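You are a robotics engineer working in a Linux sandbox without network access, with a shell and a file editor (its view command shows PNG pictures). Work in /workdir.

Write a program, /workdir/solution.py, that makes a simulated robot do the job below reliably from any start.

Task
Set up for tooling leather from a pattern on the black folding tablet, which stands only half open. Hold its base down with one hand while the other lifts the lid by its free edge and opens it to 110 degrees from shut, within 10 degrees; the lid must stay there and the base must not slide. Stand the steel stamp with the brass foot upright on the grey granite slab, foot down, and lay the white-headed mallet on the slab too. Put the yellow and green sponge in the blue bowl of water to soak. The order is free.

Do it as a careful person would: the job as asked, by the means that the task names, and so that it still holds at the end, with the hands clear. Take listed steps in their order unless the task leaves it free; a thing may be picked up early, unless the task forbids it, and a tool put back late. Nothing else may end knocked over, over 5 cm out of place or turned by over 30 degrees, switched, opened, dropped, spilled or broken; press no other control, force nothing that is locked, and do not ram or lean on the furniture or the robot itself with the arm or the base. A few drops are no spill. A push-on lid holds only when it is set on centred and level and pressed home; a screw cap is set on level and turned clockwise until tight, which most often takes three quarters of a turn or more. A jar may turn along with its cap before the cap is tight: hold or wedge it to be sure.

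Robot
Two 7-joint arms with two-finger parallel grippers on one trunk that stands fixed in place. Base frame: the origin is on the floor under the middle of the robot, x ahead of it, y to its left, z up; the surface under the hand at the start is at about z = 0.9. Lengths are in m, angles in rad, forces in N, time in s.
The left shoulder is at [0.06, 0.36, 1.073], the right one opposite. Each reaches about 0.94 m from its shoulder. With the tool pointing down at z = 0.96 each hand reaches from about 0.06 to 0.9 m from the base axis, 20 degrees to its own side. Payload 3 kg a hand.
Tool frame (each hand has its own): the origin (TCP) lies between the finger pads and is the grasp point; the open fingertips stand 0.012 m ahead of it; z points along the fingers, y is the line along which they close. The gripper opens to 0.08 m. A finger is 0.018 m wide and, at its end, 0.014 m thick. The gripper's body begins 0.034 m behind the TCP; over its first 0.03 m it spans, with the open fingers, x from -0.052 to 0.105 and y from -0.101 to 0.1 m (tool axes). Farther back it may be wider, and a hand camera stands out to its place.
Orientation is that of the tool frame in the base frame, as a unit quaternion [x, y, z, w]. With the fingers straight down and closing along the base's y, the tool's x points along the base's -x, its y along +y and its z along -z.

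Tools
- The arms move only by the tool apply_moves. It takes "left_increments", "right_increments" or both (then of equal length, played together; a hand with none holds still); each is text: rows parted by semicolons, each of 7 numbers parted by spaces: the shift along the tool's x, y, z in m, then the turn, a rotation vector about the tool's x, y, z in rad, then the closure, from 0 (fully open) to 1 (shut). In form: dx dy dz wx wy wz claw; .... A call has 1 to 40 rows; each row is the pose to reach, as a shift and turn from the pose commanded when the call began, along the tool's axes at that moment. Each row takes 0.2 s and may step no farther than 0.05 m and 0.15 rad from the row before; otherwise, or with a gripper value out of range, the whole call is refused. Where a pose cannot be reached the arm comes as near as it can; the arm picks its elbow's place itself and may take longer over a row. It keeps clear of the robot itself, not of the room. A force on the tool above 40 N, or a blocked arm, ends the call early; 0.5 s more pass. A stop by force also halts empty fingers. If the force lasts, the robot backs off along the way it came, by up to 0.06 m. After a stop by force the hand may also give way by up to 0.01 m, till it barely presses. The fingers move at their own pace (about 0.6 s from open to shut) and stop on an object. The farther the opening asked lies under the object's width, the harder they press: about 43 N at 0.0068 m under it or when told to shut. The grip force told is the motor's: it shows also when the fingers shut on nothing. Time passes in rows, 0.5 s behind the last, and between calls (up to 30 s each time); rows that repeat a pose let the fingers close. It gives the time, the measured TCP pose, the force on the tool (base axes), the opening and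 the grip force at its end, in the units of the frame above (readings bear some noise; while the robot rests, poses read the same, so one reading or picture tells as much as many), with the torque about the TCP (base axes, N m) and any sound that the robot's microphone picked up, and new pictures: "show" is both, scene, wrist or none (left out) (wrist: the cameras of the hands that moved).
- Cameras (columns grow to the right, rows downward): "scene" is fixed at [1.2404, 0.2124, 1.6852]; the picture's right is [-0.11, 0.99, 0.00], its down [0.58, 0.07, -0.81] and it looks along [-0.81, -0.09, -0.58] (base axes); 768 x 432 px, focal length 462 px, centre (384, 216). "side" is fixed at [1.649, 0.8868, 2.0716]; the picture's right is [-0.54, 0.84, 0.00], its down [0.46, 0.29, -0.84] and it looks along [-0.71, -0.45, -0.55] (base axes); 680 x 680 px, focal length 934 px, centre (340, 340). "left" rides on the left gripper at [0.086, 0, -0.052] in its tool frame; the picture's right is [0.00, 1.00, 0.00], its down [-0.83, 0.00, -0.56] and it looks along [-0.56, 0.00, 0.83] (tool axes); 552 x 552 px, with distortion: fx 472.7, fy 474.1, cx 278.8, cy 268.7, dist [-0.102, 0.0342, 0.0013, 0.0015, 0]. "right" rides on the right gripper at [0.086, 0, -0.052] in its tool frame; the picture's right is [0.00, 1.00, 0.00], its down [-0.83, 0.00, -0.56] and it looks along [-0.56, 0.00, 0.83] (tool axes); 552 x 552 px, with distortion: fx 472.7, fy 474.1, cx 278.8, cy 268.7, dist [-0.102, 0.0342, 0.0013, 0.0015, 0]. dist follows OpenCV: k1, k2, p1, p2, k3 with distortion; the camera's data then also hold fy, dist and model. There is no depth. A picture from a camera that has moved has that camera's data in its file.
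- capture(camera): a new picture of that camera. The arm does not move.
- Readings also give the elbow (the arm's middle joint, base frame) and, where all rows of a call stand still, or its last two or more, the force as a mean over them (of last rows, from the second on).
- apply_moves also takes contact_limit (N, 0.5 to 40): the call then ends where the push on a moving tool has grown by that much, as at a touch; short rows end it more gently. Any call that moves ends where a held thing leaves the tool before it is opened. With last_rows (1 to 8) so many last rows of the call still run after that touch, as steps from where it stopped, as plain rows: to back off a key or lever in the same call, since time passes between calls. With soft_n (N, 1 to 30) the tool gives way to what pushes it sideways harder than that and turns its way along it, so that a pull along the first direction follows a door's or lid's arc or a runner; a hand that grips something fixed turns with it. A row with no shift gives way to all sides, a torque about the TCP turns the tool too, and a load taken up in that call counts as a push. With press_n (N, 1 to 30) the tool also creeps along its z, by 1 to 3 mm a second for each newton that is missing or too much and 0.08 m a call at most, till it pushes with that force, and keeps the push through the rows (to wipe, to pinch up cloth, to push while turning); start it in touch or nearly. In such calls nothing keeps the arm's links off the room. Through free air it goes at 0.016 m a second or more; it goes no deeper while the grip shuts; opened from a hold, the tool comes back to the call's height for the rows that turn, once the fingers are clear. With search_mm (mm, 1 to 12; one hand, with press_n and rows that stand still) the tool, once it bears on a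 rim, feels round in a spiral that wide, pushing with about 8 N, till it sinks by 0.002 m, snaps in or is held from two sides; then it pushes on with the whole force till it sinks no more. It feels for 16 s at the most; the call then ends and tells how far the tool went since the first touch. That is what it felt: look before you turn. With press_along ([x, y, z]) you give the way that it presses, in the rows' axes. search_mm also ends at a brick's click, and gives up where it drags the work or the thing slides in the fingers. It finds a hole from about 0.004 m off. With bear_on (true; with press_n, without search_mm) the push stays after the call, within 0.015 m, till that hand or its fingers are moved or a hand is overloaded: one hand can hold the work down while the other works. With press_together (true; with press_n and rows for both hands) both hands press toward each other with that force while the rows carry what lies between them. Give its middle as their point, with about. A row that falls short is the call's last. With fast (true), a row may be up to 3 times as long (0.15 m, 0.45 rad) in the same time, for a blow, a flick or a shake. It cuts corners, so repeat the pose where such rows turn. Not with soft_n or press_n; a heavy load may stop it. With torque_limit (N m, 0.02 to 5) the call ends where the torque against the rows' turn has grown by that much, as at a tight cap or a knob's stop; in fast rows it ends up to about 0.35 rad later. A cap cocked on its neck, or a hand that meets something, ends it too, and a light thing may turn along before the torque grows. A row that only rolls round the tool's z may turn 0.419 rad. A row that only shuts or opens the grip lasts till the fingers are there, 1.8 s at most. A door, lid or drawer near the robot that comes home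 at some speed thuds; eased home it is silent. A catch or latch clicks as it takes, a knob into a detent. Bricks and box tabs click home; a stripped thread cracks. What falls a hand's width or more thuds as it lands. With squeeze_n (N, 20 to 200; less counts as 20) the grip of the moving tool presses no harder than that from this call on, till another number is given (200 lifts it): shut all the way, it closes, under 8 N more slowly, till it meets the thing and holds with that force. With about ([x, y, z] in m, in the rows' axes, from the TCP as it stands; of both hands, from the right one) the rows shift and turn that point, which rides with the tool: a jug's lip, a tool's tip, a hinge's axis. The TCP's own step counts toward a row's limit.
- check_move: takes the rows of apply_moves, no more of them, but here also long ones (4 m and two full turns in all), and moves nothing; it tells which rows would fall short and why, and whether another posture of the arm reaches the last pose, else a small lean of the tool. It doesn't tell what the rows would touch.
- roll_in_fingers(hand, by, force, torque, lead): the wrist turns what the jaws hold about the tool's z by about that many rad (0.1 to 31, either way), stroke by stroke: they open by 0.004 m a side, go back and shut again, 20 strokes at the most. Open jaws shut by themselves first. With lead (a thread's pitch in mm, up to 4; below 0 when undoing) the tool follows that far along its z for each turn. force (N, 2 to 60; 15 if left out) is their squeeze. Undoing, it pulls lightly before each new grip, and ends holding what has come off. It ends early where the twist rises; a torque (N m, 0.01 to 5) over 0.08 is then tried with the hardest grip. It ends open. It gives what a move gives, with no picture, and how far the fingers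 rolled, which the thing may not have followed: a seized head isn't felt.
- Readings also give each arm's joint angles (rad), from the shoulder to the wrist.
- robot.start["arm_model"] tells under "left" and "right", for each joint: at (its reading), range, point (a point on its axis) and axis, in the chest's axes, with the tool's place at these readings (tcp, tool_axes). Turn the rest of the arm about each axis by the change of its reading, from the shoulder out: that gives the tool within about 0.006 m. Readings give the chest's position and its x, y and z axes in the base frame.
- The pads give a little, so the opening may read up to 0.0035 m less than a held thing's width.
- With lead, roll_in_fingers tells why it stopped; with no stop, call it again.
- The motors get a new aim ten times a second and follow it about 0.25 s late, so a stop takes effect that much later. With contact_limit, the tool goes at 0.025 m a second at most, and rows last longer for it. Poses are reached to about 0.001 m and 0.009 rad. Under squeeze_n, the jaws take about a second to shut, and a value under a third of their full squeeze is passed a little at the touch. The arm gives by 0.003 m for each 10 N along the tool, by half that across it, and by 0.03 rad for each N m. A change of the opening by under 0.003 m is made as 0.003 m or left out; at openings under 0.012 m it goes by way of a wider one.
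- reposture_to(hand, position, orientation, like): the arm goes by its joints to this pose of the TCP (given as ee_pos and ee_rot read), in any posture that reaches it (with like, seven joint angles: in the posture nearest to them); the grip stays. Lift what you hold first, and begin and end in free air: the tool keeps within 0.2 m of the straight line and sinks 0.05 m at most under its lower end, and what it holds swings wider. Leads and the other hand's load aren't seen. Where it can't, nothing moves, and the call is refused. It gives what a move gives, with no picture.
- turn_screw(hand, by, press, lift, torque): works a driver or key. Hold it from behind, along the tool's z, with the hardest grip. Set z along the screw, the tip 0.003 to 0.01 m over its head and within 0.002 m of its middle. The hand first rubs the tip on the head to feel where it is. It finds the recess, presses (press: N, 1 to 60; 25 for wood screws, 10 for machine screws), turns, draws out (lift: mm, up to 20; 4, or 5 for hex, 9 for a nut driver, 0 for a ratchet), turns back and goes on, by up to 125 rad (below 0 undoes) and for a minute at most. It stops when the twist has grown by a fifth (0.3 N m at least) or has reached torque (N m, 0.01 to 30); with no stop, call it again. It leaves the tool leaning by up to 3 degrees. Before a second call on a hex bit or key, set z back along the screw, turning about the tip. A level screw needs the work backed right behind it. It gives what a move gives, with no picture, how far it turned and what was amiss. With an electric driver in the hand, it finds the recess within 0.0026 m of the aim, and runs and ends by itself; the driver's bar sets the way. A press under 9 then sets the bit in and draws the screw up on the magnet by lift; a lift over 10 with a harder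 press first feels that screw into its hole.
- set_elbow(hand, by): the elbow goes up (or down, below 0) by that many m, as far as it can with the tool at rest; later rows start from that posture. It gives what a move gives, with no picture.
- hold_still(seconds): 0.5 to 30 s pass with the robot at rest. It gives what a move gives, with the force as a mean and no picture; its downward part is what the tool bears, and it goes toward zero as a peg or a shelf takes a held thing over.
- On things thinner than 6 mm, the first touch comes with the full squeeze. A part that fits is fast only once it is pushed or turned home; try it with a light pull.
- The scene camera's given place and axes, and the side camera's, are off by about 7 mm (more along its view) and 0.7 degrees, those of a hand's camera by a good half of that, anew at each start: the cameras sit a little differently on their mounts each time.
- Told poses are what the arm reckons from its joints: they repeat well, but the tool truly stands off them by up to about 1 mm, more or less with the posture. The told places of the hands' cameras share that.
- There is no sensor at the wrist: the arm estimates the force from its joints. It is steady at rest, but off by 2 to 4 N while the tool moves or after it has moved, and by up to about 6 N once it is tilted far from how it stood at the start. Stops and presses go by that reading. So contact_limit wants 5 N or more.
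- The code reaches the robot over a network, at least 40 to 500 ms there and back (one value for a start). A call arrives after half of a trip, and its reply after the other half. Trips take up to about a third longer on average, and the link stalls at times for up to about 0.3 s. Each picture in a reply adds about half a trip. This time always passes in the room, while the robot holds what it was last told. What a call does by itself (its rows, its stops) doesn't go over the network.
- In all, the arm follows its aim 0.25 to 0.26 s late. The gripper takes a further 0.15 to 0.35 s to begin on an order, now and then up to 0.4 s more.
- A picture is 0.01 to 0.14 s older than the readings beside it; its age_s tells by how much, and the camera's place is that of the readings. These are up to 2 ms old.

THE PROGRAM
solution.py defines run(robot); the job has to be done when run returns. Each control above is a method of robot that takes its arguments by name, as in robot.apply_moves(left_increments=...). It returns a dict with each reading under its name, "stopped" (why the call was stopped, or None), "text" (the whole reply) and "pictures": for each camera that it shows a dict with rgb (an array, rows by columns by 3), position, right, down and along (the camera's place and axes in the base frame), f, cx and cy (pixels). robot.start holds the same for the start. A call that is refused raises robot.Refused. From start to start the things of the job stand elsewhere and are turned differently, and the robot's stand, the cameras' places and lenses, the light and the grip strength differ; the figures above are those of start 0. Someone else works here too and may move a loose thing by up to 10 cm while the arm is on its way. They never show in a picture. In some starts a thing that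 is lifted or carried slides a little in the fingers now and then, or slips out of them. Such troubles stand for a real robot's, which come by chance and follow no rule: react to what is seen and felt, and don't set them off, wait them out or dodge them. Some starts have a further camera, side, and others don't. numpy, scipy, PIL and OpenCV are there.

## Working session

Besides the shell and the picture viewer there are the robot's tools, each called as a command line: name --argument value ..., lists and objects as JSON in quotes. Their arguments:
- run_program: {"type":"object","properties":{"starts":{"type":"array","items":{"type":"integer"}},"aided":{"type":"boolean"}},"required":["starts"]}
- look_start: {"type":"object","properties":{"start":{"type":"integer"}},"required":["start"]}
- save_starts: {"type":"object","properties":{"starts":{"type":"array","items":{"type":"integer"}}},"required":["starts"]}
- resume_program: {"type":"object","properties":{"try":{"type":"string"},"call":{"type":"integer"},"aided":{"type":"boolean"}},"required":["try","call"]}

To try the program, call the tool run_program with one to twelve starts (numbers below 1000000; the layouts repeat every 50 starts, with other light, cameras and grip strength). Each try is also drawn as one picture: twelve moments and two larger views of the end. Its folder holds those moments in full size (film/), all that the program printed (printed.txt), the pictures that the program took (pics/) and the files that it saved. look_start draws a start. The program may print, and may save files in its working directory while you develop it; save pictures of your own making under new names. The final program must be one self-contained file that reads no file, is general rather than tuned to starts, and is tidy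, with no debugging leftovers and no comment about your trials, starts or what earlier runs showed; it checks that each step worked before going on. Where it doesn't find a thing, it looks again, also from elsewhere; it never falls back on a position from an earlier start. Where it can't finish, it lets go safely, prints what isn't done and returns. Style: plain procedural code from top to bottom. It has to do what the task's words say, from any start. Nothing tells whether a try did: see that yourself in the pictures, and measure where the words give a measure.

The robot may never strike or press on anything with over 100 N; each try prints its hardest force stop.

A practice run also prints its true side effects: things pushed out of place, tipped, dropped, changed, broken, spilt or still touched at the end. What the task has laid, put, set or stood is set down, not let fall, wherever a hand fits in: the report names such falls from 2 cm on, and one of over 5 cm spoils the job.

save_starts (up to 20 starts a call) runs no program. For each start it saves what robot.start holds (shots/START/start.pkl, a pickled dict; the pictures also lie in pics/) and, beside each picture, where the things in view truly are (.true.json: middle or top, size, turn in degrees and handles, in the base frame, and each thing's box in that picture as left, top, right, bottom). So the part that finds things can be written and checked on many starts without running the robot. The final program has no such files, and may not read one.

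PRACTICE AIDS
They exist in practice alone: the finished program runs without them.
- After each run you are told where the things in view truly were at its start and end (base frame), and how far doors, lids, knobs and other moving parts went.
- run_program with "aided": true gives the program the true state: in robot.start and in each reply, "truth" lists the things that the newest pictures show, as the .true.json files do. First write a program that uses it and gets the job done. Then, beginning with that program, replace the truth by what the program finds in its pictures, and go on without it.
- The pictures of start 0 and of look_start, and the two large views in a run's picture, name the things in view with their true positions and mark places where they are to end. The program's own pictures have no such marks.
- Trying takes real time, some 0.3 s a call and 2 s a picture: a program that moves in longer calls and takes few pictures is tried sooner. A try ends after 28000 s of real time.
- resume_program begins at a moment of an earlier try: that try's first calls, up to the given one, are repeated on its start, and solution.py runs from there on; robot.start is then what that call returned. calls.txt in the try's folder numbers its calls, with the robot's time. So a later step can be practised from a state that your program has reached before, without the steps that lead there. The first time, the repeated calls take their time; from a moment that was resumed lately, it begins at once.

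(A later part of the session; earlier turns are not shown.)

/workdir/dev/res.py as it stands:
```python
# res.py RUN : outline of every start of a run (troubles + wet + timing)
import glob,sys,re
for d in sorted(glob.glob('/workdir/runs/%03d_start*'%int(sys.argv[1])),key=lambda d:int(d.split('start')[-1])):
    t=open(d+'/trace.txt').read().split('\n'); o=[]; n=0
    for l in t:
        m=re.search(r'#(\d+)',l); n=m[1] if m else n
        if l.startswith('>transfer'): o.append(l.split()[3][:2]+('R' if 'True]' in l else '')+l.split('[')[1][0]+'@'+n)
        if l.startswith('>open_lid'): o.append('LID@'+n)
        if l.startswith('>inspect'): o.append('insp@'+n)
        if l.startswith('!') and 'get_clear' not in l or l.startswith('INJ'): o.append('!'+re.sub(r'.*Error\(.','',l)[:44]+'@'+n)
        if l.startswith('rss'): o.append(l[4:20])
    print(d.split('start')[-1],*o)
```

run_program --starts '[66,68,69,70,71,72,73,74]' --aided true

```text
start 66: the program ran to its end; ended at 506 s after 253 calls; force stops 0; side effects: none; picture: runs/023_start66/film.png
truly, at the start (base frame, m): keyboard tablet middle [0.368, 0.02, 0.913], turned 3.0 degrees; tablet lid middle [0.37, -0.021, 1.02], turned to 59.8 degrees (shut 0.0, open 126.0); rosette stamp middle [0.475, 0.357, 0.949], turned 107.0 degrees; granite tooling slab top [0.655, 0.275, 0.94], turned -90.0 degrees; tooling mallet middle [0.643, -0.152, 0.919], turned -122.0 degrees; casing sponge middle [0.343, -0.441, 0.916]; casing bowl middle [0.453, 0.539, 0.929], turned 57.0 degrees; granite tooling slab middle [0.655, 0.275, 0.92], turned -90.0 degrees; glass cleaner trigger middle [0.924, 0.305, 1.08], turned to -0.0 degrees (shut 0.0, open 20.0)
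truly, at the end (base frame, m): keyboard tablet middle [0.368, 0.018, 0.913], turned 2.0 degrees; tablet lid middle [0.374, -0.119, 1.029], turned to 109.7 degrees (shut 0.0, open 126.0); rosette stamp middle [0.589, 0.274, 0.989], turned 123.0 degrees; granite tooling slab top [0.655, 0.275, 0.94], turned -90.0 degrees; tooling mallet middle [0.714, 0.28, 0.959], turned -100.0 degrees; casing sponge middle [0.452, 0.538, 0.944]; casing bowl middle [0.453, 0.539, 0.929], turned 57.0 degrees; crystal stopper middle [0.782, -0.572, 1.107], turned -47.0 degrees
truly, parts that move: tablet lid turns from 0 (shut) to 126 (open) degrees: 59.8 at the start, 59.7 to 109.7 on the way, 109.7 at the end; glass cleaner trigger turns from 0 (shut) to 20 (open) degrees: -0 at the start, -0 to -0 on the way, -0 at the end; one key slides from 0 (shut) to 2 (open) mm: -0 at the start, -0 to -0 on the way, -0 at the end; two key slides from 0 (shut) to 2 (open) mm: -0 at the start, -0 to -0 on the way, -0 at the end; tab key slides from 0 (shut) to 2 (open) mm: -0 at the start, -0 to -0 on the way, -0 at the end; three key slides from 0 (shut) to 2 (open) mm: -0 at the start, -0 to -0 on the way, -0 at the end; q key slides from 0 (shut) to 2 (open) mm: -0 at the start, -0 to -0 on the way, -0 at the end; four key slides from 0 (shut) to 2 (open) mm: -0 at the start, -0 to -0 on the way, -0 at the end
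the tablet is no longer where it was

start 68: the program ran to its end; ended at 430 s after 225 calls; force stops 0; side effects: none; picture: runs/023_start68/film.png
truly, at the start (base frame, m): keyboard tablet middle [0.35, -0.1, 0.913], turned -90.0 degrees; tablet lid middle [0.309, -0.1, 1.02], turned to 59.8 degrees (shut 0.0, open 126.0); rosette stamp middle [0.269, 0.205, 0.949], turned -91.0 degrees; granite tooling slab top [0.605, 0.275, 0.94], turned -90.0 degrees; tooling mallet middle [0.669, -0.204, 0.919], turned -90.0 degrees; casing sponge middle [0.335, -0.34, 0.916]; casing bowl middle [0.351, 0.467, 0.929], turned -19.0 degrees; command key middle [0.41, -0.152, 0.913], slid to -0.0 (shut 0.0, open 0.002); alt key middle [0.41, -0.171, 0.913], slid to -0.0 (shut 0.0, open 0.002); control key middle [0.41, -0.188, 0.913], slid to -0.0 (shut 0.0, open 0.002); x key middle [0.392, -0.154, 0.913], slid to -0.0 (shut 0.0, open 0.002); z key middle [0.392, -0.171, 0.913], slid to -0.0 (shut 0.0, open 0.002); function key middle [0.41, -0.205, 0.913], slid to -0.0 (shut 0.0, open 0.002); c key middle [0.392, -0.136, 0.913], slid to -0.0 (shut 0.0, open 0.002); space key middle [0.41, -0.099, 0.913], slid to -0.0 (shut 0.0, open 0.002); v key middle [0.392, -0.119, 0.913], slid to -0.0 (shut 0.0, open 0.002)
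truly, at the end (base frame, m): keyboard tablet middle [0.35, -0.1, 0.913], turned -90.0 degrees; tablet lid middle [0.212, -0.1, 1.028], turned to 110.6 degrees (shut 0.0, open 126.0); rosette stamp middle [0.668, 0.326, 0.989], turned -69.0 degrees; granite tooling slab top [0.605, 0.275, 0.94], turned -90.0 degrees; tooling mallet middle [0.546, 0.278, 0.959], turned -80.0 degrees; casing sponge middle [0.35, 0.467, 0.943]; casing bowl middle [0.351, 0.467, 0.929], turned -19.0 degrees; crystal stopper middle [0.732, -0.572, 1.107], turned -47.0 degrees
truly, parts that move: tablet lid turns from 0 (shut) to 126 (open) degrees: 59.8 at the start, 59.4 to 110.6 on the way, 110.6 at the end; command key slides from 0 (shut) to 2 (open) mm: -0 at the start, -0 to -0 on the way, -0 at the end; alt key slides from 0 (shut) to 2 (open) mm: -0 at the start, -0 to -0 on the way, -0 at the end; control key slides from 0 (shut) to 2 (open) mm: -0 at the start, -0 to -0 on the way, -0 at the end; x key slides from 0 (shut) to 2 (open) mm: -0 at the start, -0 to -0 on the way, -0 at the end; z key slides from 0 (shut) to 2 (open) mm: -0 at the start, -0 to -0 on the way, -0 at the end; function key slides from 0 (shut) to 2 (open) mm: -0 at the start, -0 to -0 on the way, -0 at the end; c key slides from 0 (shut) to 2 (open) mm: -0 at the start, -0 to -0 on the way, -0 at the end

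start 69: the program ran to its end; ended at 436 s after 225 calls; force stops 0; side effects: none; picture: runs/023_start69/film.png
truly, at the start (base frame, m): keyboard tablet middle [0.394, -0.106, 0.913], turned 95.0 degrees; tablet lid middle [0.435, -0.102, 1.02], turned to 59.8 degrees (shut 0.0, open 126.0); rosette stamp middle [0.392, 0.136, 0.949], turned -62.0 degrees; granite tooling slab top [0.655, 0.325, 0.94], turned -90.0 degrees; tooling mallet middle [0.642, -0.15, 0.919], turned 113.0 degrees; casing sponge middle [0.485, -0.403, 0.916]; casing bowl middle [0.397, 0.479, 0.929], turned -96.0 degrees; granite tooling slab middle [0.655, 0.325, 0.92], turned -90.0 degrees; felt buffing block middle [0.625, 0.115, 0.916], turned -15.0 degrees
truly, at the end (base frame, m): keyboard tablet middle [0.396, -0.108, 0.913], turned 96.0 degrees; tablet lid middle [0.532, -0.094, 1.029], turned to 109.6 degrees (shut 0.0, open 126.0); rosette stamp middle [0.589, 0.325, 0.989], turned -30.0 degrees; granite tooling slab top [0.655, 0.325, 0.94], turned -90.0 degrees; tooling mallet middle [0.713, 0.322, 0.959], turned 100.0 degrees; casing sponge middle [0.397, 0.479, 0.942]; casing bowl middle [0.397, 0.479, 0.929], turned -96.0 degrees; crystal stopper middle [0.782, -0.522, 1.107], turned -47.0 degrees
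truly, parts that move: tablet lid turns from 0 (shut) to 126 (open) degrees: 59.8 at the start, 59.5 to 109.6 on the way, 109.6 at the end; next key slides from 0 (shut) to 2 (open) mm: -0 at the start, -0 to -0 on the way, -0 at the end; play key slides from 0 (shut) to 2 (open) mm: -0 at the start, -0 to -0 on the way, -0 at the end; mute key slides from 0 (shut) to 2 (open) mm: -0 at the start, -0 to -0 on the way, -0 at the end; back key slides from 0 (shut) to 2 (open) mm: -0 at the start, -0 to -0 on the way, -0 at the end; quiet key slides from 0 (shut) to 2 (open) mm: -0 at the start, -0 to -0 on the way, -0 at the end; paste key slides from 0 (shut) to 2 (open) mm: -0 at the start, -0 to -0 on the way, -0 at the end; loud key slides from 0 (shut) to 2 (open) mm: -0 at the start, -0 to -0 on the way, -0 at the end

start 70: the program ran to its end; ended at 379 s after 189 calls; force stops 0; side effects: none; picture: runs/023_start70/film.png
truly, at the start (base frame, m): keyboard tablet middle [0.4, -0.05, 0.913], turned -90.0 degrees; tablet lid middle [0.359, -0.05, 1.02], turned to 59.8 degrees (shut 0.0, open 126.0); rosette stamp middle [0.416, 0.275, 0.949], turned 152.0 degrees; granite tooling slab top [0.655, 0.325, 0.94], turned -90.0 degrees; tooling mallet middle [0.648, -0.088, 0.919], turned 52.0 degrees; casing sponge middle [0.457, -0.33, 0.916]; casing bowl middle [0.445, 0.578, 0.929], turned 114.0 degrees; granite tooling slab middle [0.655, 0.325, 0.92], turned -90.0 degrees
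truly, at the end (base frame, m): keyboard tablet middle [0.4, -0.05, 0.913], turned -90.0 degrees; tablet lid middle [0.262, -0.051, 1.029], turned to 110.3 degrees (shut 0.0, open 126.0); rosette stamp middle [0.587, 0.225, 0.989], turned 159.0 degrees; granite tooling slab top [0.655, 0.325, 0.94], turned -90.0 degrees; tooling mallet middle [0.712, 0.321, 0.959], turned 100.0 degrees; casing sponge middle [0.446, 0.579, 0.942]; casing bowl middle [0.445, 0.578, 0.929], turned 114.0 degrees; crystal stopper middle [0.782, -0.522, 1.107], turned -47.0 degrees
truly, parts that move: tablet lid turns from 0 (shut) to 126 (open) degrees: 59.8 at the start, 59.5 to 110.3 on the way, 110.3 at the end; alt key slides from 0 (shut) to 2 (open) mm: -0 at the start, -0 to -0 on the way, -0 at the end; command key slides from 0 (shut) to 2 (open) mm: -0 at the start, -0 to -0 on the way, -0 at the end; control key slides from 0 (shut) to 2 (open) mm: -0 at the start, -0 to -0 on the way, -0 at the end; function key slides from 0 (shut) to 2 (open) mm: -0 at the start, -0 to -0 on the way, -0 at the end; z key slides from 0 (shut) to 2 (open) mm: -0 at the start, -0 to -0 on the way, -0 at the end; x key slides from 0 (shut) to 2 (open) mm: -0 at the start, -0 to -0 on the way, -0 at the end; shift key slides from 0 (shut) to 2 (open) mm: -0 at the start, -0 to -0 on the way, -0 at the end

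start 71: the program ran to its end; ended at 571 s after 250 calls; force stops 0; side effects: none; picture: runs/023_start71/film.png
truly, at the start (base frame, m): keyboard tablet middle [0.378, -0.18, 0.913], turned 5.0 degrees; tablet lid middle [0.382, -0.221, 1.02], turned to 59.8 degrees (shut 0.0, open 126.0); rosette stamp middle [0.42, 0.106, 0.949], turned -113.0 degrees; granite tooling slab top [0.605, 0.225, 0.94], turned -90.0 degrees; tooling mallet middle [0.653, -0.227, 0.919], turned 87.0 degrees; casing sponge middle [0.299, -0.58, 0.916]; casing bowl middle [0.399, 0.425, 0.929], turned -157.0 degrees
truly, at the end (base frame, m): keyboard tablet middle [0.378, -0.181, 0.913], turned 5.0 degrees; tablet lid middle [0.39, -0.318, 1.029], turned to 110.4 degrees (shut 0.0, open 126.0); rosette stamp middle [0.539, 0.226, 0.989], turned -77.0 degrees; granite tooling slab top [0.605, 0.225, 0.94], turned -90.0 degrees; tooling mallet middle [0.664, 0.226, 0.959], turned -100.0 degrees; casing sponge middle [0.399, 0.425, 0.942]; casing bowl middle [0.399, 0.425, 0.929], turned -157.0 degrees; crystal stopper middle [0.732, -0.622, 1.107], turned -47.0 degrees
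truly, parts that move: tablet lid turns from 0 (shut) to 126 (open) degrees: 59.8 at the start, 59.7 to 110.4 on the way, 110.4 at the end; function key slides from 0 (shut) to 2 (open) mm: -0 at the start, -0 to -0 on the way, -0 at the end; caps key slides from 0 (shut) to 2 (open) mm: -0 at the start, -0 to -0 on the way, -0 at the end; shift key slides from 0 (shut) to 2 (open) mm: -0 at the start, -0 to -0 on the way, -0 at the end; tab key slides from 0 (shut) to 2 (open) mm: -0 at the start, -0 to -0 on the way, -0 at the end; control key slides from 0 (shut) to 2 (open) mm: -0 at the start, -0 to -0 on the way, -0 at the end; one key slides from 0 (shut) to 2 (open) mm: -0 at the start, -0 to -0 on the way, -0 at the end; a key slides from 0 (shut) to 2 (open) mm: -0 at the start, -0 to -0 on the way, -0 at the end
the tablet is no longer where it was

start 72: the program ran to its end; ended at 478 s after 230 calls; force stops 0; side effects: none; picture: runs/023_start72/film.png
truly, at the start (base frame, m): keyboard tablet middle [0.322, -0.089, 0.913], turned -1.0 degrees; tablet lid middle [0.321, -0.13, 1.02], turned to 59.8 degrees (shut 0.0, open 126.0); rosette stamp middle [0.37, 0.119, 0.949], turned -113.0 degrees; granite tooling slab top [0.605, 0.275, 0.94], turned -90.0 degrees; tooling mallet middle [0.616, -0.2, 0.919], turned 0.0 degrees; casing sponge middle [0.39, -0.459, 0.916]; casing bowl middle [0.298, 0.416, 0.929], turned -68.0 degrees; lid middle [0.925, 0.195, 1.139], turned -80.0 degrees; granite tooling slab middle [0.605, 0.275, 0.92], turned -90.0 degrees; glass cleaner trigger middle [0.874, 0.305, 1.08], turned to -0.0 degrees (shut 0.0, open 20.0)
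truly, at the end (base frame, m): keyboard tablet middle [0.322, -0.09, 0.913], turned -1.0 degrees; tablet lid middle [0.319, -0.228, 1.029], turned to 110.2 degrees (shut 0.0, open 126.0); rosette stamp middle [0.537, 0.276, 0.989], turned -83.0 degrees; granite tooling slab top [0.605, 0.275, 0.94], turned -90.0 degrees; tooling mallet middle [0.661, 0.278, 0.959], turned -100.0 degrees; casing sponge middle [0.299, 0.417, 0.941]; casing bowl middle [0.298, 0.416, 0.929], turned -68.0 degrees; crystal stopper middle [0.732, -0.572, 1.107], turned -47.0 degrees
truly, parts that move: tablet lid turns from 0 (shut) to 126 (open) degrees: 59.8 at the start, 59.6 to 110.2 on the way, 110.2 at the end; glass cleaner trigger turns from 0 (shut) to 20 (open) degrees: -0 at the start, -0 to -0 on the way, -0 at the end; escape key slides from 0 (shut) to 2 (open) mm: -0 at the start, -0 to -0 on the way, -0 at the end; one key slides from 0 (shut) to 2 (open) mm: -0 at the start, -0 to -0 on the way, -0 at the end; tab key slides from 0 (shut) to 2 (open) mm: -0 at the start, -0 to -0 on the way, -0 at the end; caps key slides from 0 (shut) to 2 (open) mm: -0 at the start, -0 to -0 on the way, -0 at the end; dim key slides from 0 (shut) to 2 (open) mm: -0 at the start, -0 to -0 on the way, -0 at the end; two key slides from 0 (shut) to 2 (open) mm: -0 at the start, -0 to -0 on the way, -0 at the end

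start 73: the program ran to its end; ended at 345 s after 188 calls; force stops 0; side effects: none; picture: runs/023_start73/film.png
truly, at the start (base frame, m): keyboard tablet middle [0.4, -0.1, 0.913], turned -90.0 degrees; tablet lid middle [0.359, -0.1, 1.02], turned to 59.8 degrees (shut 0.0, open 126.0); rosette stamp middle [0.488, 0.216, 0.949], turned 11.0 degrees; granite tooling slab top [0.655, 0.275, 0.94], turned -90.0 degrees; tooling mallet middle [0.671, -0.143, 0.919], turned -120.0 degrees; casing sponge middle [0.478, -0.4, 0.916]; casing bowl middle [0.417, 0.402, 0.929], turned -44.0 degrees; forward arrow key middle [0.46, 0.005, 0.913], slid to -0.0 (shut 0.0, open 0.002); slash key middle [0.442, 0.003, 0.913], slid to -0.0 (shut 0.0, open 0.002); close bracket key middle [0.406, 0.005, 0.913], slid to -0.0 (shut 0.0, open 0.002); enter key middle [0.424, -0.001, 0.913], slid to -0.0 (shut 0.0, open 0.002); delete key middle [0.387, 0.003, 0.913], slid to -0.0 (shut 0.0, open 0.002); lock key middle [0.371, 0.005, 0.913], slid to -0.0 (shut 0.0, open 0.002); down arrow key middle [0.46, -0.013, 0.913], slid to -0.0 (shut 0.0, open 0.002); up arrow key middle [0.442, -0.016, 0.913], slid to -0.0 (shut 0.0, open 0.002)
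truly, at the end (base frame, m): keyboard tablet middle [0.4, -0.1, 0.913], turned -90.0 degrees; tablet lid middle [0.262, -0.1, 1.028], turned to 110.5 degrees (shut 0.0, open 126.0); rosette stamp middle [0.586, 0.272, 0.989], turned 59.0 degrees; granite tooling slab top [0.655, 0.275, 0.94], turned -90.0 degrees; tooling mallet middle [0.712, 0.277, 0.959], turned -100.0 degrees; casing sponge middle [0.418, 0.403, 0.942]; casing bowl middle [0.417, 0.402, 0.929], turned -44.0 degrees; crystal stopper middle [0.782, -0.572, 1.107], turned -47.0 degrees
truly, parts that move: tablet lid turns from 0 (shut) to 126 (open) degrees: 59.8 at the start, 59.7 to 110.5 on the way, 110.5 at the end; forward arrow key slides from 0 (shut) to 2 (open) mm: -0 at the start, -0 to -0 on the way, -0 at the end; slash key slides from 0 (shut) to 2 (open) mm: -0 at the start, -0 to -0 on the way, -0 at the end; close bracket key slides from 0 (shut) to 2 (open) mm: -0 at the start, -0 to -0 on the way, -0 at the end; enter key slides from 0 (shut) to 2 (open) mm: -0 at the start, -0 to -0 on the way, -0 at the end; delete key slides from 0 (shut) to 2 (open) mm: -0 at the start, -0 to -0 on the way, -0 at the end; lock key slides from 0 (shut) to 2 (open) mm: -0 at the start, -0 to -0 on the way, -0 at the end; down arrow key slides from 0 (shut) to 2 (open) mm: -0 at the start, -0 to -0 on the way, -0 at the end

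start 74: the program ran to its end; ended at 488 s after 228 calls; force stops 0; side effects: none; picture: runs/023_start74/film.png
truly, at the start (base frame, m): keyboard tablet middle [0.413, -0.043, 0.913], turned 170.0 degrees; tablet lid middle [0.42, -0.003, 1.02], turned to 59.8 degrees (shut 0.0, open 126.0); rosette stamp middle [0.306, 0.26, 0.949], turned 92.0 degrees; granite tooling slab top [0.655, 0.275, 0.94], turned -90.0 degrees; tooling mallet middle [0.727, -0.201, 0.919], turned -93.0 degrees; casing sponge middle [0.507, -0.37, 0.916]; casing bowl middle [0.366, 0.532, 0.929], turned -127.0 degrees; backward arrow key middle [0.472, -0.115, 0.913], slid to -0.0 (shut 0.0, open 0.002); option key middle [0.455, -0.112, 0.913], slid to -0.0 (shut 0.0, open 0.002); down arrow key middle [0.489, -0.118, 0.913], slid to -0.0 (shut 0.0, open 0.002)
truly, at the end (base frame, m): keyboard tablet middle [0.414, -0.042, 0.913], turned 170.0 degrees; tablet lid middle [0.438, 0.095, 1.028], turned to 110.5 degrees (shut 0.0, open 126.0); rosette stamp middle [0.719, 0.324, 0.989], turned 112.0 degrees; granite tooling slab top [0.655, 0.275, 0.94], turned -90.0 degrees; tooling mallet middle [0.596, 0.276, 0.959], turned -80.0 degrees; casing sponge middle [0.366, 0.532, 0.941]; casing bowl middle [0.366, 0.532, 0.929], turned -128.0 degrees; crystal stopper middle [0.782, -0.572, 1.107], turned -47.0 degrees
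truly, parts that move: tablet lid turns from 0 (shut) to 126 (open) degrees: 59.8 at the start, 59.7 to 110.5 on the way, 110.5 at the end; backward arrow key slides from 0 (shut) to 2 (open) mm: -0 at the start, -0 to -0 on the way, -0 at the end; option key slides from 0 (shut) to 2 (open) mm: -0 at the start, -0 to -0 on the way, -0 at the end; down arrow key slides from 0 (shut) to 2 (open) mm: -0 at the start, -0 to -0 on the way, -0 at the end; forward arrow key slides from 0 (shut) to 2 (open) mm: -0 at the start, -0 to -0 on the way, -0 at the end; slash key slides from 0 (shut) to 2 (open) mm: -0 at the start, -0 to -0 on the way, -0 at the end; enter key slides from 0 (shut) to 2 (open) mm: -0 at the start, -0 to -0 on the way, -0 at the end; close bracket key slides from 0 (shut) to 2 (open) mm: -0 at the start, -0 to -0 on the way, -0 at the end
```

```bash
cd /workdir/dev; python res.py 23; for s in 66 71; do grep -n -E "tablet|open_lid" ../runs/023_start$s/trace.txt | grep -E "<search|<refine|open_lid" | cut -c1-150 | awk 'NR<=4 || /open_lid/ || /score/' | head -12; done; cat lidlog.py touch.py | head -50
```

```text
66 mal@34 stl@66 spRr@98 spl@131 LID@165 !the tablet is no longer where it was')@174 LID@191 insp@220 MB 474 cpu 42.17
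68 mar@34 stl@66 spRr@100 spl@133 LID@166 insp@191 MB 474 cpu 46.96
69 mal@34 stl@65 spRr@98 spl@130 LID@162 insp@191 MB 474 cpu 33.81
70 mal@34 stl@65 spl@97 LID@130 insp@155 MB 474 cpu 31.30
71 mar@33 stl@68 spRr@100 spl@135 LID@167 !the tablet is no longer where it was')@175 LID@190 insp@217 MB 473 cpu 48.83
72 maRr@34 mal@68 stl@99 spr@132 LID@166 insp@196 MB 474 cpu 47.99
73 mal@34 stl@65 spr@96 LID@129 insp@154 MB 473 cpu 31.88
74 mar@34 stl@66 spRr@100 spl@134 LID@166 insp@195 MB 473 cpu 42.87
2:  <search #30 <tablet 0.89 P[0.3677, 0.0201, 0.9][0.0, 0.0, 92.5] L59.7>  
149:>open_lid #165 t=319.8  [right,P[0.222, -0.04, 0.0][69.3, -69.3, -69.3],P[0.0922, 0.1009, 0.0269][85.7, -148.4, 19.5]]
154:  <refine #174 <tablet 0.57 P[0.3691, 0.0196, 0.9][0.0, 0.0, 92.4] L59.9>  
155:!open_lid RuntimeError('the tablet is no longer where it was')
191:>open_lid #191 t=392.1  [right,P[0.222, -0.08, 0.0][-69.3, -69.3, 69.3],P[0.0922, 0.1009, 0.0269][85.7, -148.4, 19.5]]
2:  <search #30 <tablet 0.95 P[0.3779, -0.1795, 0.9][0.0, 0.0, 94.6] L59.7>  
149:>open_lid #167 t=378.7  [right,P[0.222, -0.08, 0.0][64.8, -75.9, -75.9],P[0.0841, 0.1059, 0.0264][82.7, -143.3, 5.6]]
154:  <refine #175 <tablet 0.89 P[0.3687, -0.1811, 0.9][0.0, 0.0, 94.6] L59.7>  
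155:!open_lid RuntimeError('the tablet is no longer where it was')
191:>open_lid #190 t=449.9  [right,P[0.222, -0.04, 0.0][-73.3, -62.6, 62.6],P[0.0841, 0.1059, 0.0264][82.7, -143.3, 5.6]]
from show import *
for a in sys.argv[1:]:
    L=load(rundir(a)); last=None; print('==',a)
    for n,(nm,k,r) in enumerate(L):
        T={t['name']:t for t in r.get('truth') or []}
        if 'keyboard tablet' in T:
            cur=(T['keyboard tablet'].get('centre'),T.get('tablet lid',{}).get('now'))
            if cur!=last and cur[1] is not None: print(n,cur,end='; '); last=cur
    print()
# any motion of the tablet/slab/bowl outside the lid swing, and the least model gap (arm body to things) at call ends
from show import *
for d in sys.argv[1:]:
    L=load(d); cell=pickle.load(open(d+'/cell.pkl','rb')); last=None; out=[]
    tr=open(d+'/trace.txt').read(); m=re.search(r'>hold_base #(\d+)',tr); n0=int(m[1]) if m else 9999
    first=None
    for n,(nm,k,r) in enumerate(L):
        T={t['name']:t for t in r.get('truth') or []}
        if 'keyboard tablet' in T and 'tablet lid' in T and T['tablet lid'].get('now') is not None:
            cur=np.r_[np.array(T['keyboard tablet']['centre'][:2])*1000,T['tablet lid']['now']]
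            if first is None: first=cur
            if last is not None and (n<=n0 and np.abs(cur-last).max()>0.3 or np.abs(cur-last)[:2].max()>1.5): out.append('#%d%s %s'%(n,'*' if n>n0 else '',(cur-last).round(1)))
            last=cur
    print(d[-11:],'end',(last-first).round(1) if last is not None else None,*out[:5])
```

run_program --starts '[75,76,77,78,79,80,81,82]' --aided true

```text
start 75: the program ran to its end; ended at 461 s after 221 calls; force stops 0; side effects: none; picture: runs/024_start75/film.png
truly, at the start (base frame, m): keyboard tablet middle [0.361, -0.112, 0.913], turned -79.0 degrees; tablet lid middle [0.321, -0.12, 1.02], turned to 59.8 degrees (shut 0.0, open 126.0); rosette stamp middle [0.481, 0.129, 0.949], turned -114.0 degrees; granite tooling slab top [0.655, 0.275, 0.94], turned -90.0 degrees; tooling mallet middle [0.713, -0.2, 0.919], turned -87.0 degrees; casing sponge middle [0.382, -0.465, 0.916]; casing bowl middle [0.436, 0.456, 0.929], turned 14.0 degrees
truly, at the end (base frame, m): keyboard tablet middle [0.362, -0.112, 0.913], turned -79.0 degrees; tablet lid middle [0.226, -0.138, 1.029], turned to 110.3 degrees (shut 0.0, open 126.0); rosette stamp middle [0.718, 0.274, 0.989], turned -84.0 degrees; granite tooling slab top [0.655, 0.275, 0.94], turned -90.0 degrees; tooling mallet middle [0.594, 0.277, 0.959], turned -80.0 degrees; casing sponge middle [0.437, 0.455, 0.943]; casing bowl middle [0.436, 0.456, 0.929], turned 14.0 degrees; crystal stopper middle [0.782, -0.572, 1.107], turned -47.0 degrees
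truly, parts that move: tablet lid turns from 0 (shut) to 126 (open) degrees: 59.8 at the start, 59 to 110.3 on the way, 110.3 at the end; command key slides from 0 (shut) to 2 (open) mm: -0 at the start, -0 to -0 on the way, -0 at the end; alt key slides from 0 (shut) to 2 (open) mm: -0 at the start, -0 to -0 on the way, -0 at the end; control key slides from 0 (shut) to 2 (open) mm: -0 at the start, -0 to -0 on the way, -0 at the end; space key slides from 0 (shut) to 2 (open) mm: -0 at the start, -0 to -0 on the way, -0 at the end; function key slides from 0 (shut) to 2 (open) mm: -0 at the start, -0 to -0 on the way, -0 at the end; c key slides from 0 (shut) to 2 (open) mm: -0 at the start, -0 to -0 on the way, -0 at the end; x key slides from 0 (shut) to 2 (open) mm: -0 at the start, -0 to -0 on the way, -0 at the end

start 76: the program ran to its end; ended at 458 s after 226 calls; force stops 0; side effects: none; picture: runs/024_start76/film.png
truly, at the start (base frame, m): keyboard tablet middle [0.392, -0.102, 0.913], turned 21.0 degrees; tablet lid middle [0.406, -0.14, 1.02], turned to 59.8 degrees (shut 0.0, open 126.0); rosette stamp middle [0.391, 0.159, 0.949], turned -119.0 degrees; granite tooling slab top [0.655, 0.225, 0.94], turned -90.0 degrees; tooling mallet middle [0.67, -0.198, 0.919], turned 68.0 degrees; casing sponge middle [0.394, -0.598, 0.916]; casing bowl middle [0.345, 0.384, 0.929], turned -30.0 degrees; play key middle [0.386, -0.135, 0.913], slid to -0.0 (shut 0.0, open 0.002); next key middle [0.37, -0.141, 0.913], slid to -0.0 (shut 0.0, open 0.002); back key middle [0.402, -0.129, 0.913], slid to -0.0 (shut 0.0, open 0.002); mute key middle [0.353, -0.148, 0.913], slid to -0.0 (shut 0.0, open 0.002); paste key middle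 [0.419, -0.123, 0.913], slid to -0.0 (shut 0.0, open 0.002); quiet key middle [0.337, -0.154, 0.913], slid to -0.0 (shut 0.0, open 0.002); copy key middle [0.435, -0.117, 0.913], slid to -0.0 (shut 0.0, open 0.002); loud key middle [0.321, -0.16, 0.913], slid to -0.0 (shut 0.0, open 0.002); find key middle [0.451, -0.111, 0.913], slid to -0.0 (shut 0.0, open 0.002)
truly, at the end (base frame, m): keyboard tablet middle [0.392, -0.104, 0.913], turned 20.0 degrees; tablet lid middle [0.44, -0.233, 1.029], turned to 110.1 degrees (shut 0.0, open 126.0); rosette stamp middle [0.589, 0.124, 0.989], turned -125.0 degrees; granite tooling slab top [0.655, 0.225, 0.94], turned -90.0 degrees; tooling mallet middle [0.714, 0.222, 0.959], turned 100.0 degrees; casing sponge middle [0.345, 0.384, 0.941]; casing bowl middle [0.345, 0.384, 0.929], turned -30.0 degrees
truly, parts that move: tablet lid turns from 0 (shut) to 126 (open) degrees: 59.8 at the start, 59.7 to 110.1 on the way, 110.1 at the end; play key slides from 0 (shut) to 2 (open) mm: -0 at the start, -0 to -0 on the way, -0 at the end; next key slides from 0 (shut) to 2 (open) mm: -0 at the start, -0 to -0 on the way, -0 at the end; back key slides from 0 (shut) to 2 (open) mm: -0 at the start, -0 to -0 on the way, -0 at the end; mute key slides from 0 (shut) to 2 (open) mm: -0 at the start, -0 to -0 on the way, -0 at the end; paste key slides from 0 (shut) to 2 (open) mm: -0 at the start, -0 to -0 on the way, -0 at the end; quiet key slides from 0 (shut) to 2 (open) mm: -0 at the start, -0 to -0 on the way, -0 at the end; copy key slides from 0 (shut) to 2 (open) mm: -0 at the start, -0 to -0 on the way, -0 at the end

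start 77: the program ran to its end; ended at 524 s after 281 calls; force stops 0; side effects: sponge on the floor; picture: runs/024_start77/film.png
truly, at the start (base frame, m): keyboard tablet middle [0.4, -0.15, 0.913], turned -90.0 degrees; tablet lid middle [0.359, -0.15, 1.02], turned to 59.8 degrees (shut 0.0, open 126.0); rosette stamp middle [0.405, 0.027, 0.949], turned -160.0 degrees; granite tooling slab top [0.655, 0.225, 0.94], turned -90.0 degrees; tooling mallet middle [0.69, -0.222, 0.919], turned 73.0 degrees; casing sponge middle [0.312, -0.37, 0.916]; casing bowl middle [0.395, 0.324, 0.929], turned -89.0 degrees; control key middle [0.46, -0.238, 0.913], slid to -0.0 (shut 0.0, open 0.002); function key middle [0.46, -0.255, 0.913], slid to -0.0 (shut 0.0, open 0.002); alt key middle [0.46, -0.221, 0.913], slid to -0.0 (shut 0.0, open 0.002); command key middle [0.46, -0.202, 0.913], slid to -0.0 (shut 0.0, open 0.002); shift key middle [0.442, -0.247, 0.913], slid to -0.0 (shut 0.0, open 0.002); z key middle [0.442, -0.221, 0.913], slid to -0.0 (shut 0.0, open 0.002); x key middle [0.442, -0.204, 0.913], slid to -0.0 (shut 0.0, open 0.002); c key middle [0.442, -0.186, 0.913], slid to -0.0 (shut 0.0, open 0.002); a key middle [0.424, -0.229, 0.913], slid to -0.0 (shut 0.0, open 0.002)
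truly, at the end (base frame, m): keyboard tablet middle [0.401, -0.15, 0.913], turned -90.0 degrees; tablet lid middle [0.263, -0.15, 1.029], turned to 109.9 degrees (shut 0.0, open 126.0); rosette stamp middle [0.719, 0.225, 0.989], turned -157.0 degrees; granite tooling slab top [0.655, 0.225, 0.94], turned -90.0 degrees; tooling mallet middle [0.594, 0.22, 0.959], turned 80.0 degrees; casing sponge middle [0.121, -0.293, 0.016]; casing bowl middle [0.395, 0.324, 0.929], turned -89.0 degrees
truly, parts that move: tablet lid turns from 0 (shut) to 126 (open) degrees: 59.8 at the start, 59.6 to 109.9 on the way, 109.9 at the end; control key slides from 0 (shut) to 2 (open) mm: -0 at the start, -0 to -0 on the way, -0 at the end; function key slides from 0 (shut) to 2 (open) mm: -0 at the start, -0 to -0 on the way, -0 at the end; alt key slides from 0 (shut) to 2 (open) mm: -0 at the start, -0 to -0 on the way, -0 at the end; command key slides from 0 (shut) to 2 (open) mm: -0 at the start, -0 to -0 on the way, -0 at the end; shift key slides from 0 (shut) to 2 (open) mm: -0 at the start, -0 to -0 on the way, -0 at the end; z key slides from 0 (shut) to 2 (open) mm: -0 at the start, -0 to -0 on the way, -0 at the end; x key slides from 0 (shut) to 2 (open) mm: -0 at the start, -0 to -0 on the way, -0 at the end
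the sponge could not be carried: it fell short
the sponge is no longer where it was
Not done: the sponge is not in the bowl

start 78: the program ran to its end; ended at 414 s after 223 calls; force stops 0; side effects: none; picture: runs/024_start78/film.png
truly, at the start (base frame, m): keyboard tablet middle [0.44, -0.148, 0.913], turned -91.0 degrees; tablet lid middle [0.399, -0.148, 1.02], turned to 59.8 degrees (shut 0.0, open 126.0); rosette stamp middle [0.465, 0.046, 0.949], turned -144.0 degrees; granite tooling slab top [0.705, 0.275, 0.94], turned -90.0 degrees; tooling mallet middle [0.716, -0.2, 0.919], turned 0.0 degrees; casing sponge middle [0.36, -0.366, 0.916]; casing bowl middle [0.384, 0.185, 0.929], turned -155.0 degrees; granite tooling slab middle [0.705, 0.275, 0.92], turned -90.0 degrees; glass cleaner trigger middle [0.974, 0.305, 1.08], turned to -0.0 degrees (shut 0.0, open 20.0); felt buffing block middle [0.675, 0.065, 0.916], turned -15.0 degrees
truly, at the end (base frame, m): keyboard tablet middle [0.44, -0.148, 0.913], turned -91.0 degrees; tablet lid middle [0.302, -0.146, 1.029], turned to 110.3 degrees (shut 0.0, open 126.0); rosette stamp middle [0.637, 0.174, 0.989], turned -134.0 degrees; granite tooling slab top [0.705, 0.275, 0.94], turned -90.0 degrees; tooling mallet middle [0.761, 0.272, 0.959], turned 99.0 degrees; casing sponge middle [0.385, 0.185, 0.942]; casing bowl middle [0.384, 0.185, 0.929], turned -155.0 degrees
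truly, parts that move: tablet lid turns from 0 (shut) to 126 (open) degrees: 59.8 at the start, 59.6 to 110.3 on the way, 110.3 at the end; glass cleaner trigger turns from 0 (shut) to 20 (open) degrees: -0 at the start, -0 to -0 on the way, -0 at the end; option key slides from 0 (shut) to 2 (open) mm: -0 at the start, -0 to -0 on the way, -0 at the end; space key slides from 0 (shut) to 2 (open) mm: -0 at the start, -0 to -0 on the way, -0 at the end; backward arrow key slides from 0 (shut) to 2 (open) mm: -0 at the start, -0 to -0 on the way, -0 at the end; m key slides from 0 (shut) to 2 (open) mm: -0 at the start, -0 to -0 on the way, -0 at the end; n key slides from 0 (shut) to 2 (open) mm: -0 at the start, -0 to -0 on the way, -0 at the end; comma key slides from 0 (shut) to 2 (open) mm: -0 at the start, -0 to -0 on the way, -0 at the end

start 79: the program ran to its end; ended at 358 s after 192 calls; force stops 0; side effects: none; picture: runs/024_start79/film.png
truly, at the start (base frame, m): keyboard tablet middle [0.4, -0.1, 0.913], turned -90.0 degrees; tablet lid middle [0.359, -0.1, 1.02], turned to 59.8 degrees (shut 0.0, open 126.0); rosette stamp middle [0.296, 0.338, 0.949], turned 14.0 degrees; granite tooling slab top [0.655, 0.275, 0.94], turned -90.0 degrees; tooling mallet middle [0.717, -0.154, 0.919], turned 96.0 degrees; casing sponge middle [0.393, -0.552, 0.916]; casing bowl middle [0.433, 0.358, 0.929], turned 51.0 degrees; granite tooling slab middle [0.655, 0.275, 0.92], turned -90.0 degrees; glass cleaner trigger middle [0.924, 0.305, 1.08], turned to -0.0 degrees (shut 0.0, open 20.0); lid middle [0.975, 0.195, 1.139], turned -80.0 degrees; command key middle [0.46, -0.152, 0.913], slid to -0.0 (shut 0.0, open 0.002);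 c key middle [0.442, -0.136, 0.913], slid to -0.0 (shut 0.0, open 0.002); x key middle [0.442, -0.154, 0.913], slid to -0.0 (shut 0.0, open 0.002); v key middle [0.442, -0.119, 0.913], slid to -0.0 (shut 0.0, open 0.002); alt key middle [0.46, -0.171, 0.913], slid to -0.0 (shut 0.0, open 0.002); z key middle [0.442, -0.171, 0.913], slid to -0.0 (shut 0.0, open 0.002)
truly, at the end (base frame, m): keyboard tablet middle [0.4, -0.1, 0.913], turned -90.0 degrees; tablet lid middle [0.262, -0.1, 1.029], turned to 110.2 degrees (shut 0.0, open 126.0); rosette stamp middle [0.59, 0.175, 0.989], turned -25.0 degrees; granite tooling slab top [0.655, 0.275, 0.94], turned -90.0 degrees; tooling mallet middle [0.713, 0.273, 0.959], turned 101.0 degrees; casing sponge middle [0.434, 0.359, 0.943]; casing bowl middle [0.433, 0.358, 0.929], turned 51.0 degrees; crystal stopper middle [0.782, -0.572, 1.107], turned -47.0 degrees
truly, parts that move: tablet lid turns from 0 (shut) to 126 (open) degrees: 59.8 at the start, 59.7 to 110.2 on the way, 110.2 at the end; glass cleaner trigger turns from 0 (shut) to 20 (open) degrees: -0 at the start, -0 to -0 on the way, -0 at the end; command key slides from 0 (shut) to 2 (open) mm: -0 at the start, -0 to -0 on the way, -0 at the end; c key slides from 0 (shut) to 2 (open) mm: -0 at the start, -0 to -0 on the way, -0 at the end; x key slides from 0 (shut) to 2 (open) mm: -0 at the start, -0 to -0 on the way, -0 at the end; v key slides from 0 (shut) to 2 (open) mm: -0 at the start, -0 to -0 on the way, -0 at the end; alt key slides from 0 (shut) to 2 (open) mm: -0 at the start, -0 to -0 on the way, -0 at the end; z key slides from 0 (shut) to 2 (open) mm: -0 at the start, -0 to -0 on the way, -0 at the end

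start 80: the program ran to its end; ended at 472 s after 252 calls; force stops 0; side effects: none; picture: runs/024_start80/film.png
truly, at the start (base frame, m): keyboard tablet middle [0.45, -0.1, 0.913], turned -90.0 degrees; tablet lid middle [0.409, -0.1, 1.02], turned to 59.8 degrees (shut 0.0, open 126.0); rosette stamp middle [0.38, 0.118, 0.949], turned 27.0 degrees; granite tooling slab top [0.705, 0.275, 0.94], turned -90.0 degrees; tooling mallet middle [0.706, -0.292, 0.919], turned -2.0 degrees; casing sponge middle [0.549, -0.571, 0.916]; casing bowl middle [0.49, 0.412, 0.929], turned -24.0 degrees
truly, at the end (base frame, m): keyboard tablet middle [0.45, -0.1, 0.913], turned -90.0 degrees; tablet lid middle [0.312, -0.1, 1.029], turned to 110.2 degrees (shut 0.0, open 126.0); rosette stamp middle [0.637, 0.274, 0.989], turned 24.0 degrees; granite tooling slab top [0.705, 0.275, 0.94], turned -90.0 degrees; tooling mallet middle [0.762, 0.276, 0.959], turned -100.0 degrees; casing sponge middle [0.491, 0.412, 0.942]; casing bowl middle [0.49, 0.412, 0.929], turned -24.0 degrees
truly, parts that move: tablet lid turns from 0 (shut) to 126 (open) degrees: 59.8 at the start, 59.6 to 110.2 on the way, 110.2 at the end; space key slides from 0 (shut) to 2 (open) mm: -0 at the start, -0 to -0 on the way, -0 at the end; command key slides from 0 (shut) to 2 (open) mm: -0 at the start, -0 to -0 on the way, -0 at the end; v key slides from 0 (shut) to 2 (open) mm: -0 at the start, -0 to -0 on the way, -0 at the end; c key slides from 0 (shut) to 2 (open) mm: -0 at the start, -0 to -0 on the way, -0 at the end; b key slides from 0 (shut) to 2 (open) mm: -0 at the start, -0 to -0 on the way, -0 at the end; alt key slides from 0 (shut) to 2 (open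) mm: -0 at the start, -0 to -0 on the way, -0 at the end; x key slides from 0 (shut) to 2 (open) mm: -0 at the start, -0 to -0 on the way, -0 at the end

start 81: the program ran to its end; ended at 457 s after 223 calls; force stops 0; side effects: none; picture: runs/024_start81/film.png
truly, at the start (base frame, m): keyboard tablet middle [0.416, -0.083, 0.913], turned 78.0 degrees; tablet lid middle [0.456, -0.092, 1.02], turned to 59.8 degrees (shut 0.0, open 126.0); rosette stamp middle [0.546, 0.112, 0.949], turned -62.0 degrees; granite tooling slab top [0.705, 0.325, 0.94], turned -90.0 degrees; tooling mallet middle [0.702, -0.157, 0.919], turned -103.0 degrees; casing sponge middle [0.504, -0.469, 0.916]; casing bowl middle [0.467, 0.55, 0.929], turned 116.0 degrees; crystal stopper middle [0.832, -0.522, 1.107], turned -47.0 degrees; granite tooling slab middle [0.705, 0.325, 0.92], turned -90.0 degrees; felt buffing block middle [0.675, 0.115, 0.916], turned -15.0 degrees; glass cleaner trigger middle [0.974, 0.355, 1.08], turned to -0.0 degrees (shut 0.0, open 20.0); leather coaster middle [0.73, -0.417, 0.911], turned -90.0 degrees; lid middle [1.025, 0.245, 1.139], turned -80.0 degrees; delete key middle [0.406, -0.186, 0.913], slid to -0.0 (shut 0.0, open 0.002); equals key middle [0.41, -0.168, 0.913], slid to -0.0 (shut 0.0, open 0.002); minus key middle [0.414, -0.151, 0.913], slid to -0.0 (shut 0.0, open 0.002)
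truly, at the end (base frame, m): keyboard tablet middle [0.419, -0.084, 0.913], turned 78.0 degrees; tablet lid middle [0.552, -0.112, 1.029], turned to 109.3 degrees (shut 0.0, open 126.0); rosette stamp middle [0.638, 0.325, 0.989], turned -70.0 degrees; granite tooling slab top [0.705, 0.325, 0.94], turned -90.0 degrees; tooling mallet middle [0.764, 0.328, 0.959], turned -100.0 degrees; casing sponge middle [0.468, 0.55, 0.941]; casing bowl middle [0.467, 0.55, 0.929], turned 116.0 degrees
truly, parts that move: tablet lid turns from 0 (shut) to 126 (open) degrees: 59.8 at the start, 59.7 to 109.3 on the way, 109.3 at the end; glass cleaner trigger turns from 0 (shut) to 20 (open) degrees: -0 at the start, -0 to -0 on the way, -0 at the end; delete key slides from 0 (shut) to 2 (open) mm: -0 at the start, -0 to -0 on the way, -0 at the end; equals key slides from 0 (shut) to 2 (open) mm: -0 at the start, -0 to -0 on the way, -0 at the end; minus key slides from 0 (shut) to 2 (open) mm: -0 at the start, -0 to -0 on the way, -0 at the end; back key slides from 0 (shut) to 2 (open) mm: -0 at the start, -0 to -0 on the way, -0 at the end; play key slides from 0 (shut) to 2 (open) mm: -0 at the start, -0 to -0 on the way, -0 at the end; paste key slides from 0 (shut) to 2 (open) mm: -0 at the start, -0 to -0 on the way, -0 at the end

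start 82: the program ran to its end; ended at 431 s after 220 calls; force stops 0; side effects: none; picture: runs/024_start82/film.png
truly, at the start (base frame, m): keyboard tablet middle [0.43, -0.178, 0.913], turned -87.0 degrees; tablet lid middle [0.389, -0.18, 1.02], turned to 59.8 degrees (shut 0.0, open 126.0); rosette stamp middle [0.418, 0.156, 0.949], turned 154.0 degrees; granite tooling slab top [0.705, 0.225, 0.94], turned -90.0 degrees; tooling mallet middle [0.732, -0.254, 0.919], turned 89.0 degrees; casing sponge middle [0.455, -0.501, 0.916]; casing bowl middle [0.475, 0.327, 0.929], turned 124.0 degrees; granite tooling slab middle [0.705, 0.225, 0.92], turned -90.0 degrees; alt key middle [0.494, -0.245, 0.913], slid to -0.0 (shut 0.0, open 0.002); command key middle [0.493, -0.226, 0.913], slid to -0.0 (shut 0.0, open 0.002); control key middle [0.495, -0.262, 0.913], slid to -0.0 (shut 0.0, open 0.002); z key middle [0.476, -0.246, 0.913], slid to -0.0 (shut 0.0, open 0.002); x key middle [0.475, -0.229, 0.913], slid to -0.0 (shut 0.0, open 0.002); function key middle [0.496, -0.279, 0.913], slid to -0.0 (shut 0.0, open 0.002); c key middle [0.474, -0.212, 0.913], slid to -0.0 (shut 0.0, open 0.002); shift key middle [0.478, -0.272, 0.913], slid to -0.0 (shut 0.0, open 0.002)
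truly, at the end (base frame, m): keyboard tablet middle [0.43, -0.178, 0.913], turned -86.0 degrees; tablet lid middle [0.292, -0.187, 1.029], turned to 110.5 degrees (shut 0.0, open 126.0); rosette stamp middle [0.631, 0.222, 0.989], turned -135.0 degrees; granite tooling slab top [0.705, 0.225, 0.94], turned -90.0 degrees; tooling mallet middle [0.761, 0.227, 0.959], turned -100.0 degrees; casing sponge middle [0.475, 0.327, 0.941]; casing bowl middle [0.475, 0.327, 0.929], turned 124.0 degrees
truly, parts that move: tablet lid turns from 0 (shut) to 126 (open) degrees: 59.8 at the start, 59.7 to 110.5 on the way, 110.5 at the end; alt key slides from 0 (shut) to 2 (open) mm: -0 at the start, -0 to -0 on the way, -0 at the end; command key slides from 0 (shut) to 2 (open) mm: -0 at the start, -0 to -0 on the way, -0 at the end; control key slides from 0 (shut) to 2 (open) mm: -0 at the start, -0 to -0 on the way, -0 at the end; z key slides from 0 (shut) to 2 (open) mm: -0 at the start, -0 to -0 on the way, -0 at the end; x key slides from 0 (shut) to 2 (open) mm: -0 at the start, -0 to -0 on the way, -0 at the end; function key slides from 0 (shut) to 2 (open) mm: -0 at the start, -0 to -0 on the way, -0 at the end; c key slides from 0 (shut) to 2 (open) mm: -0 at the start, -0 to -0 on the way, -0 at the end
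```

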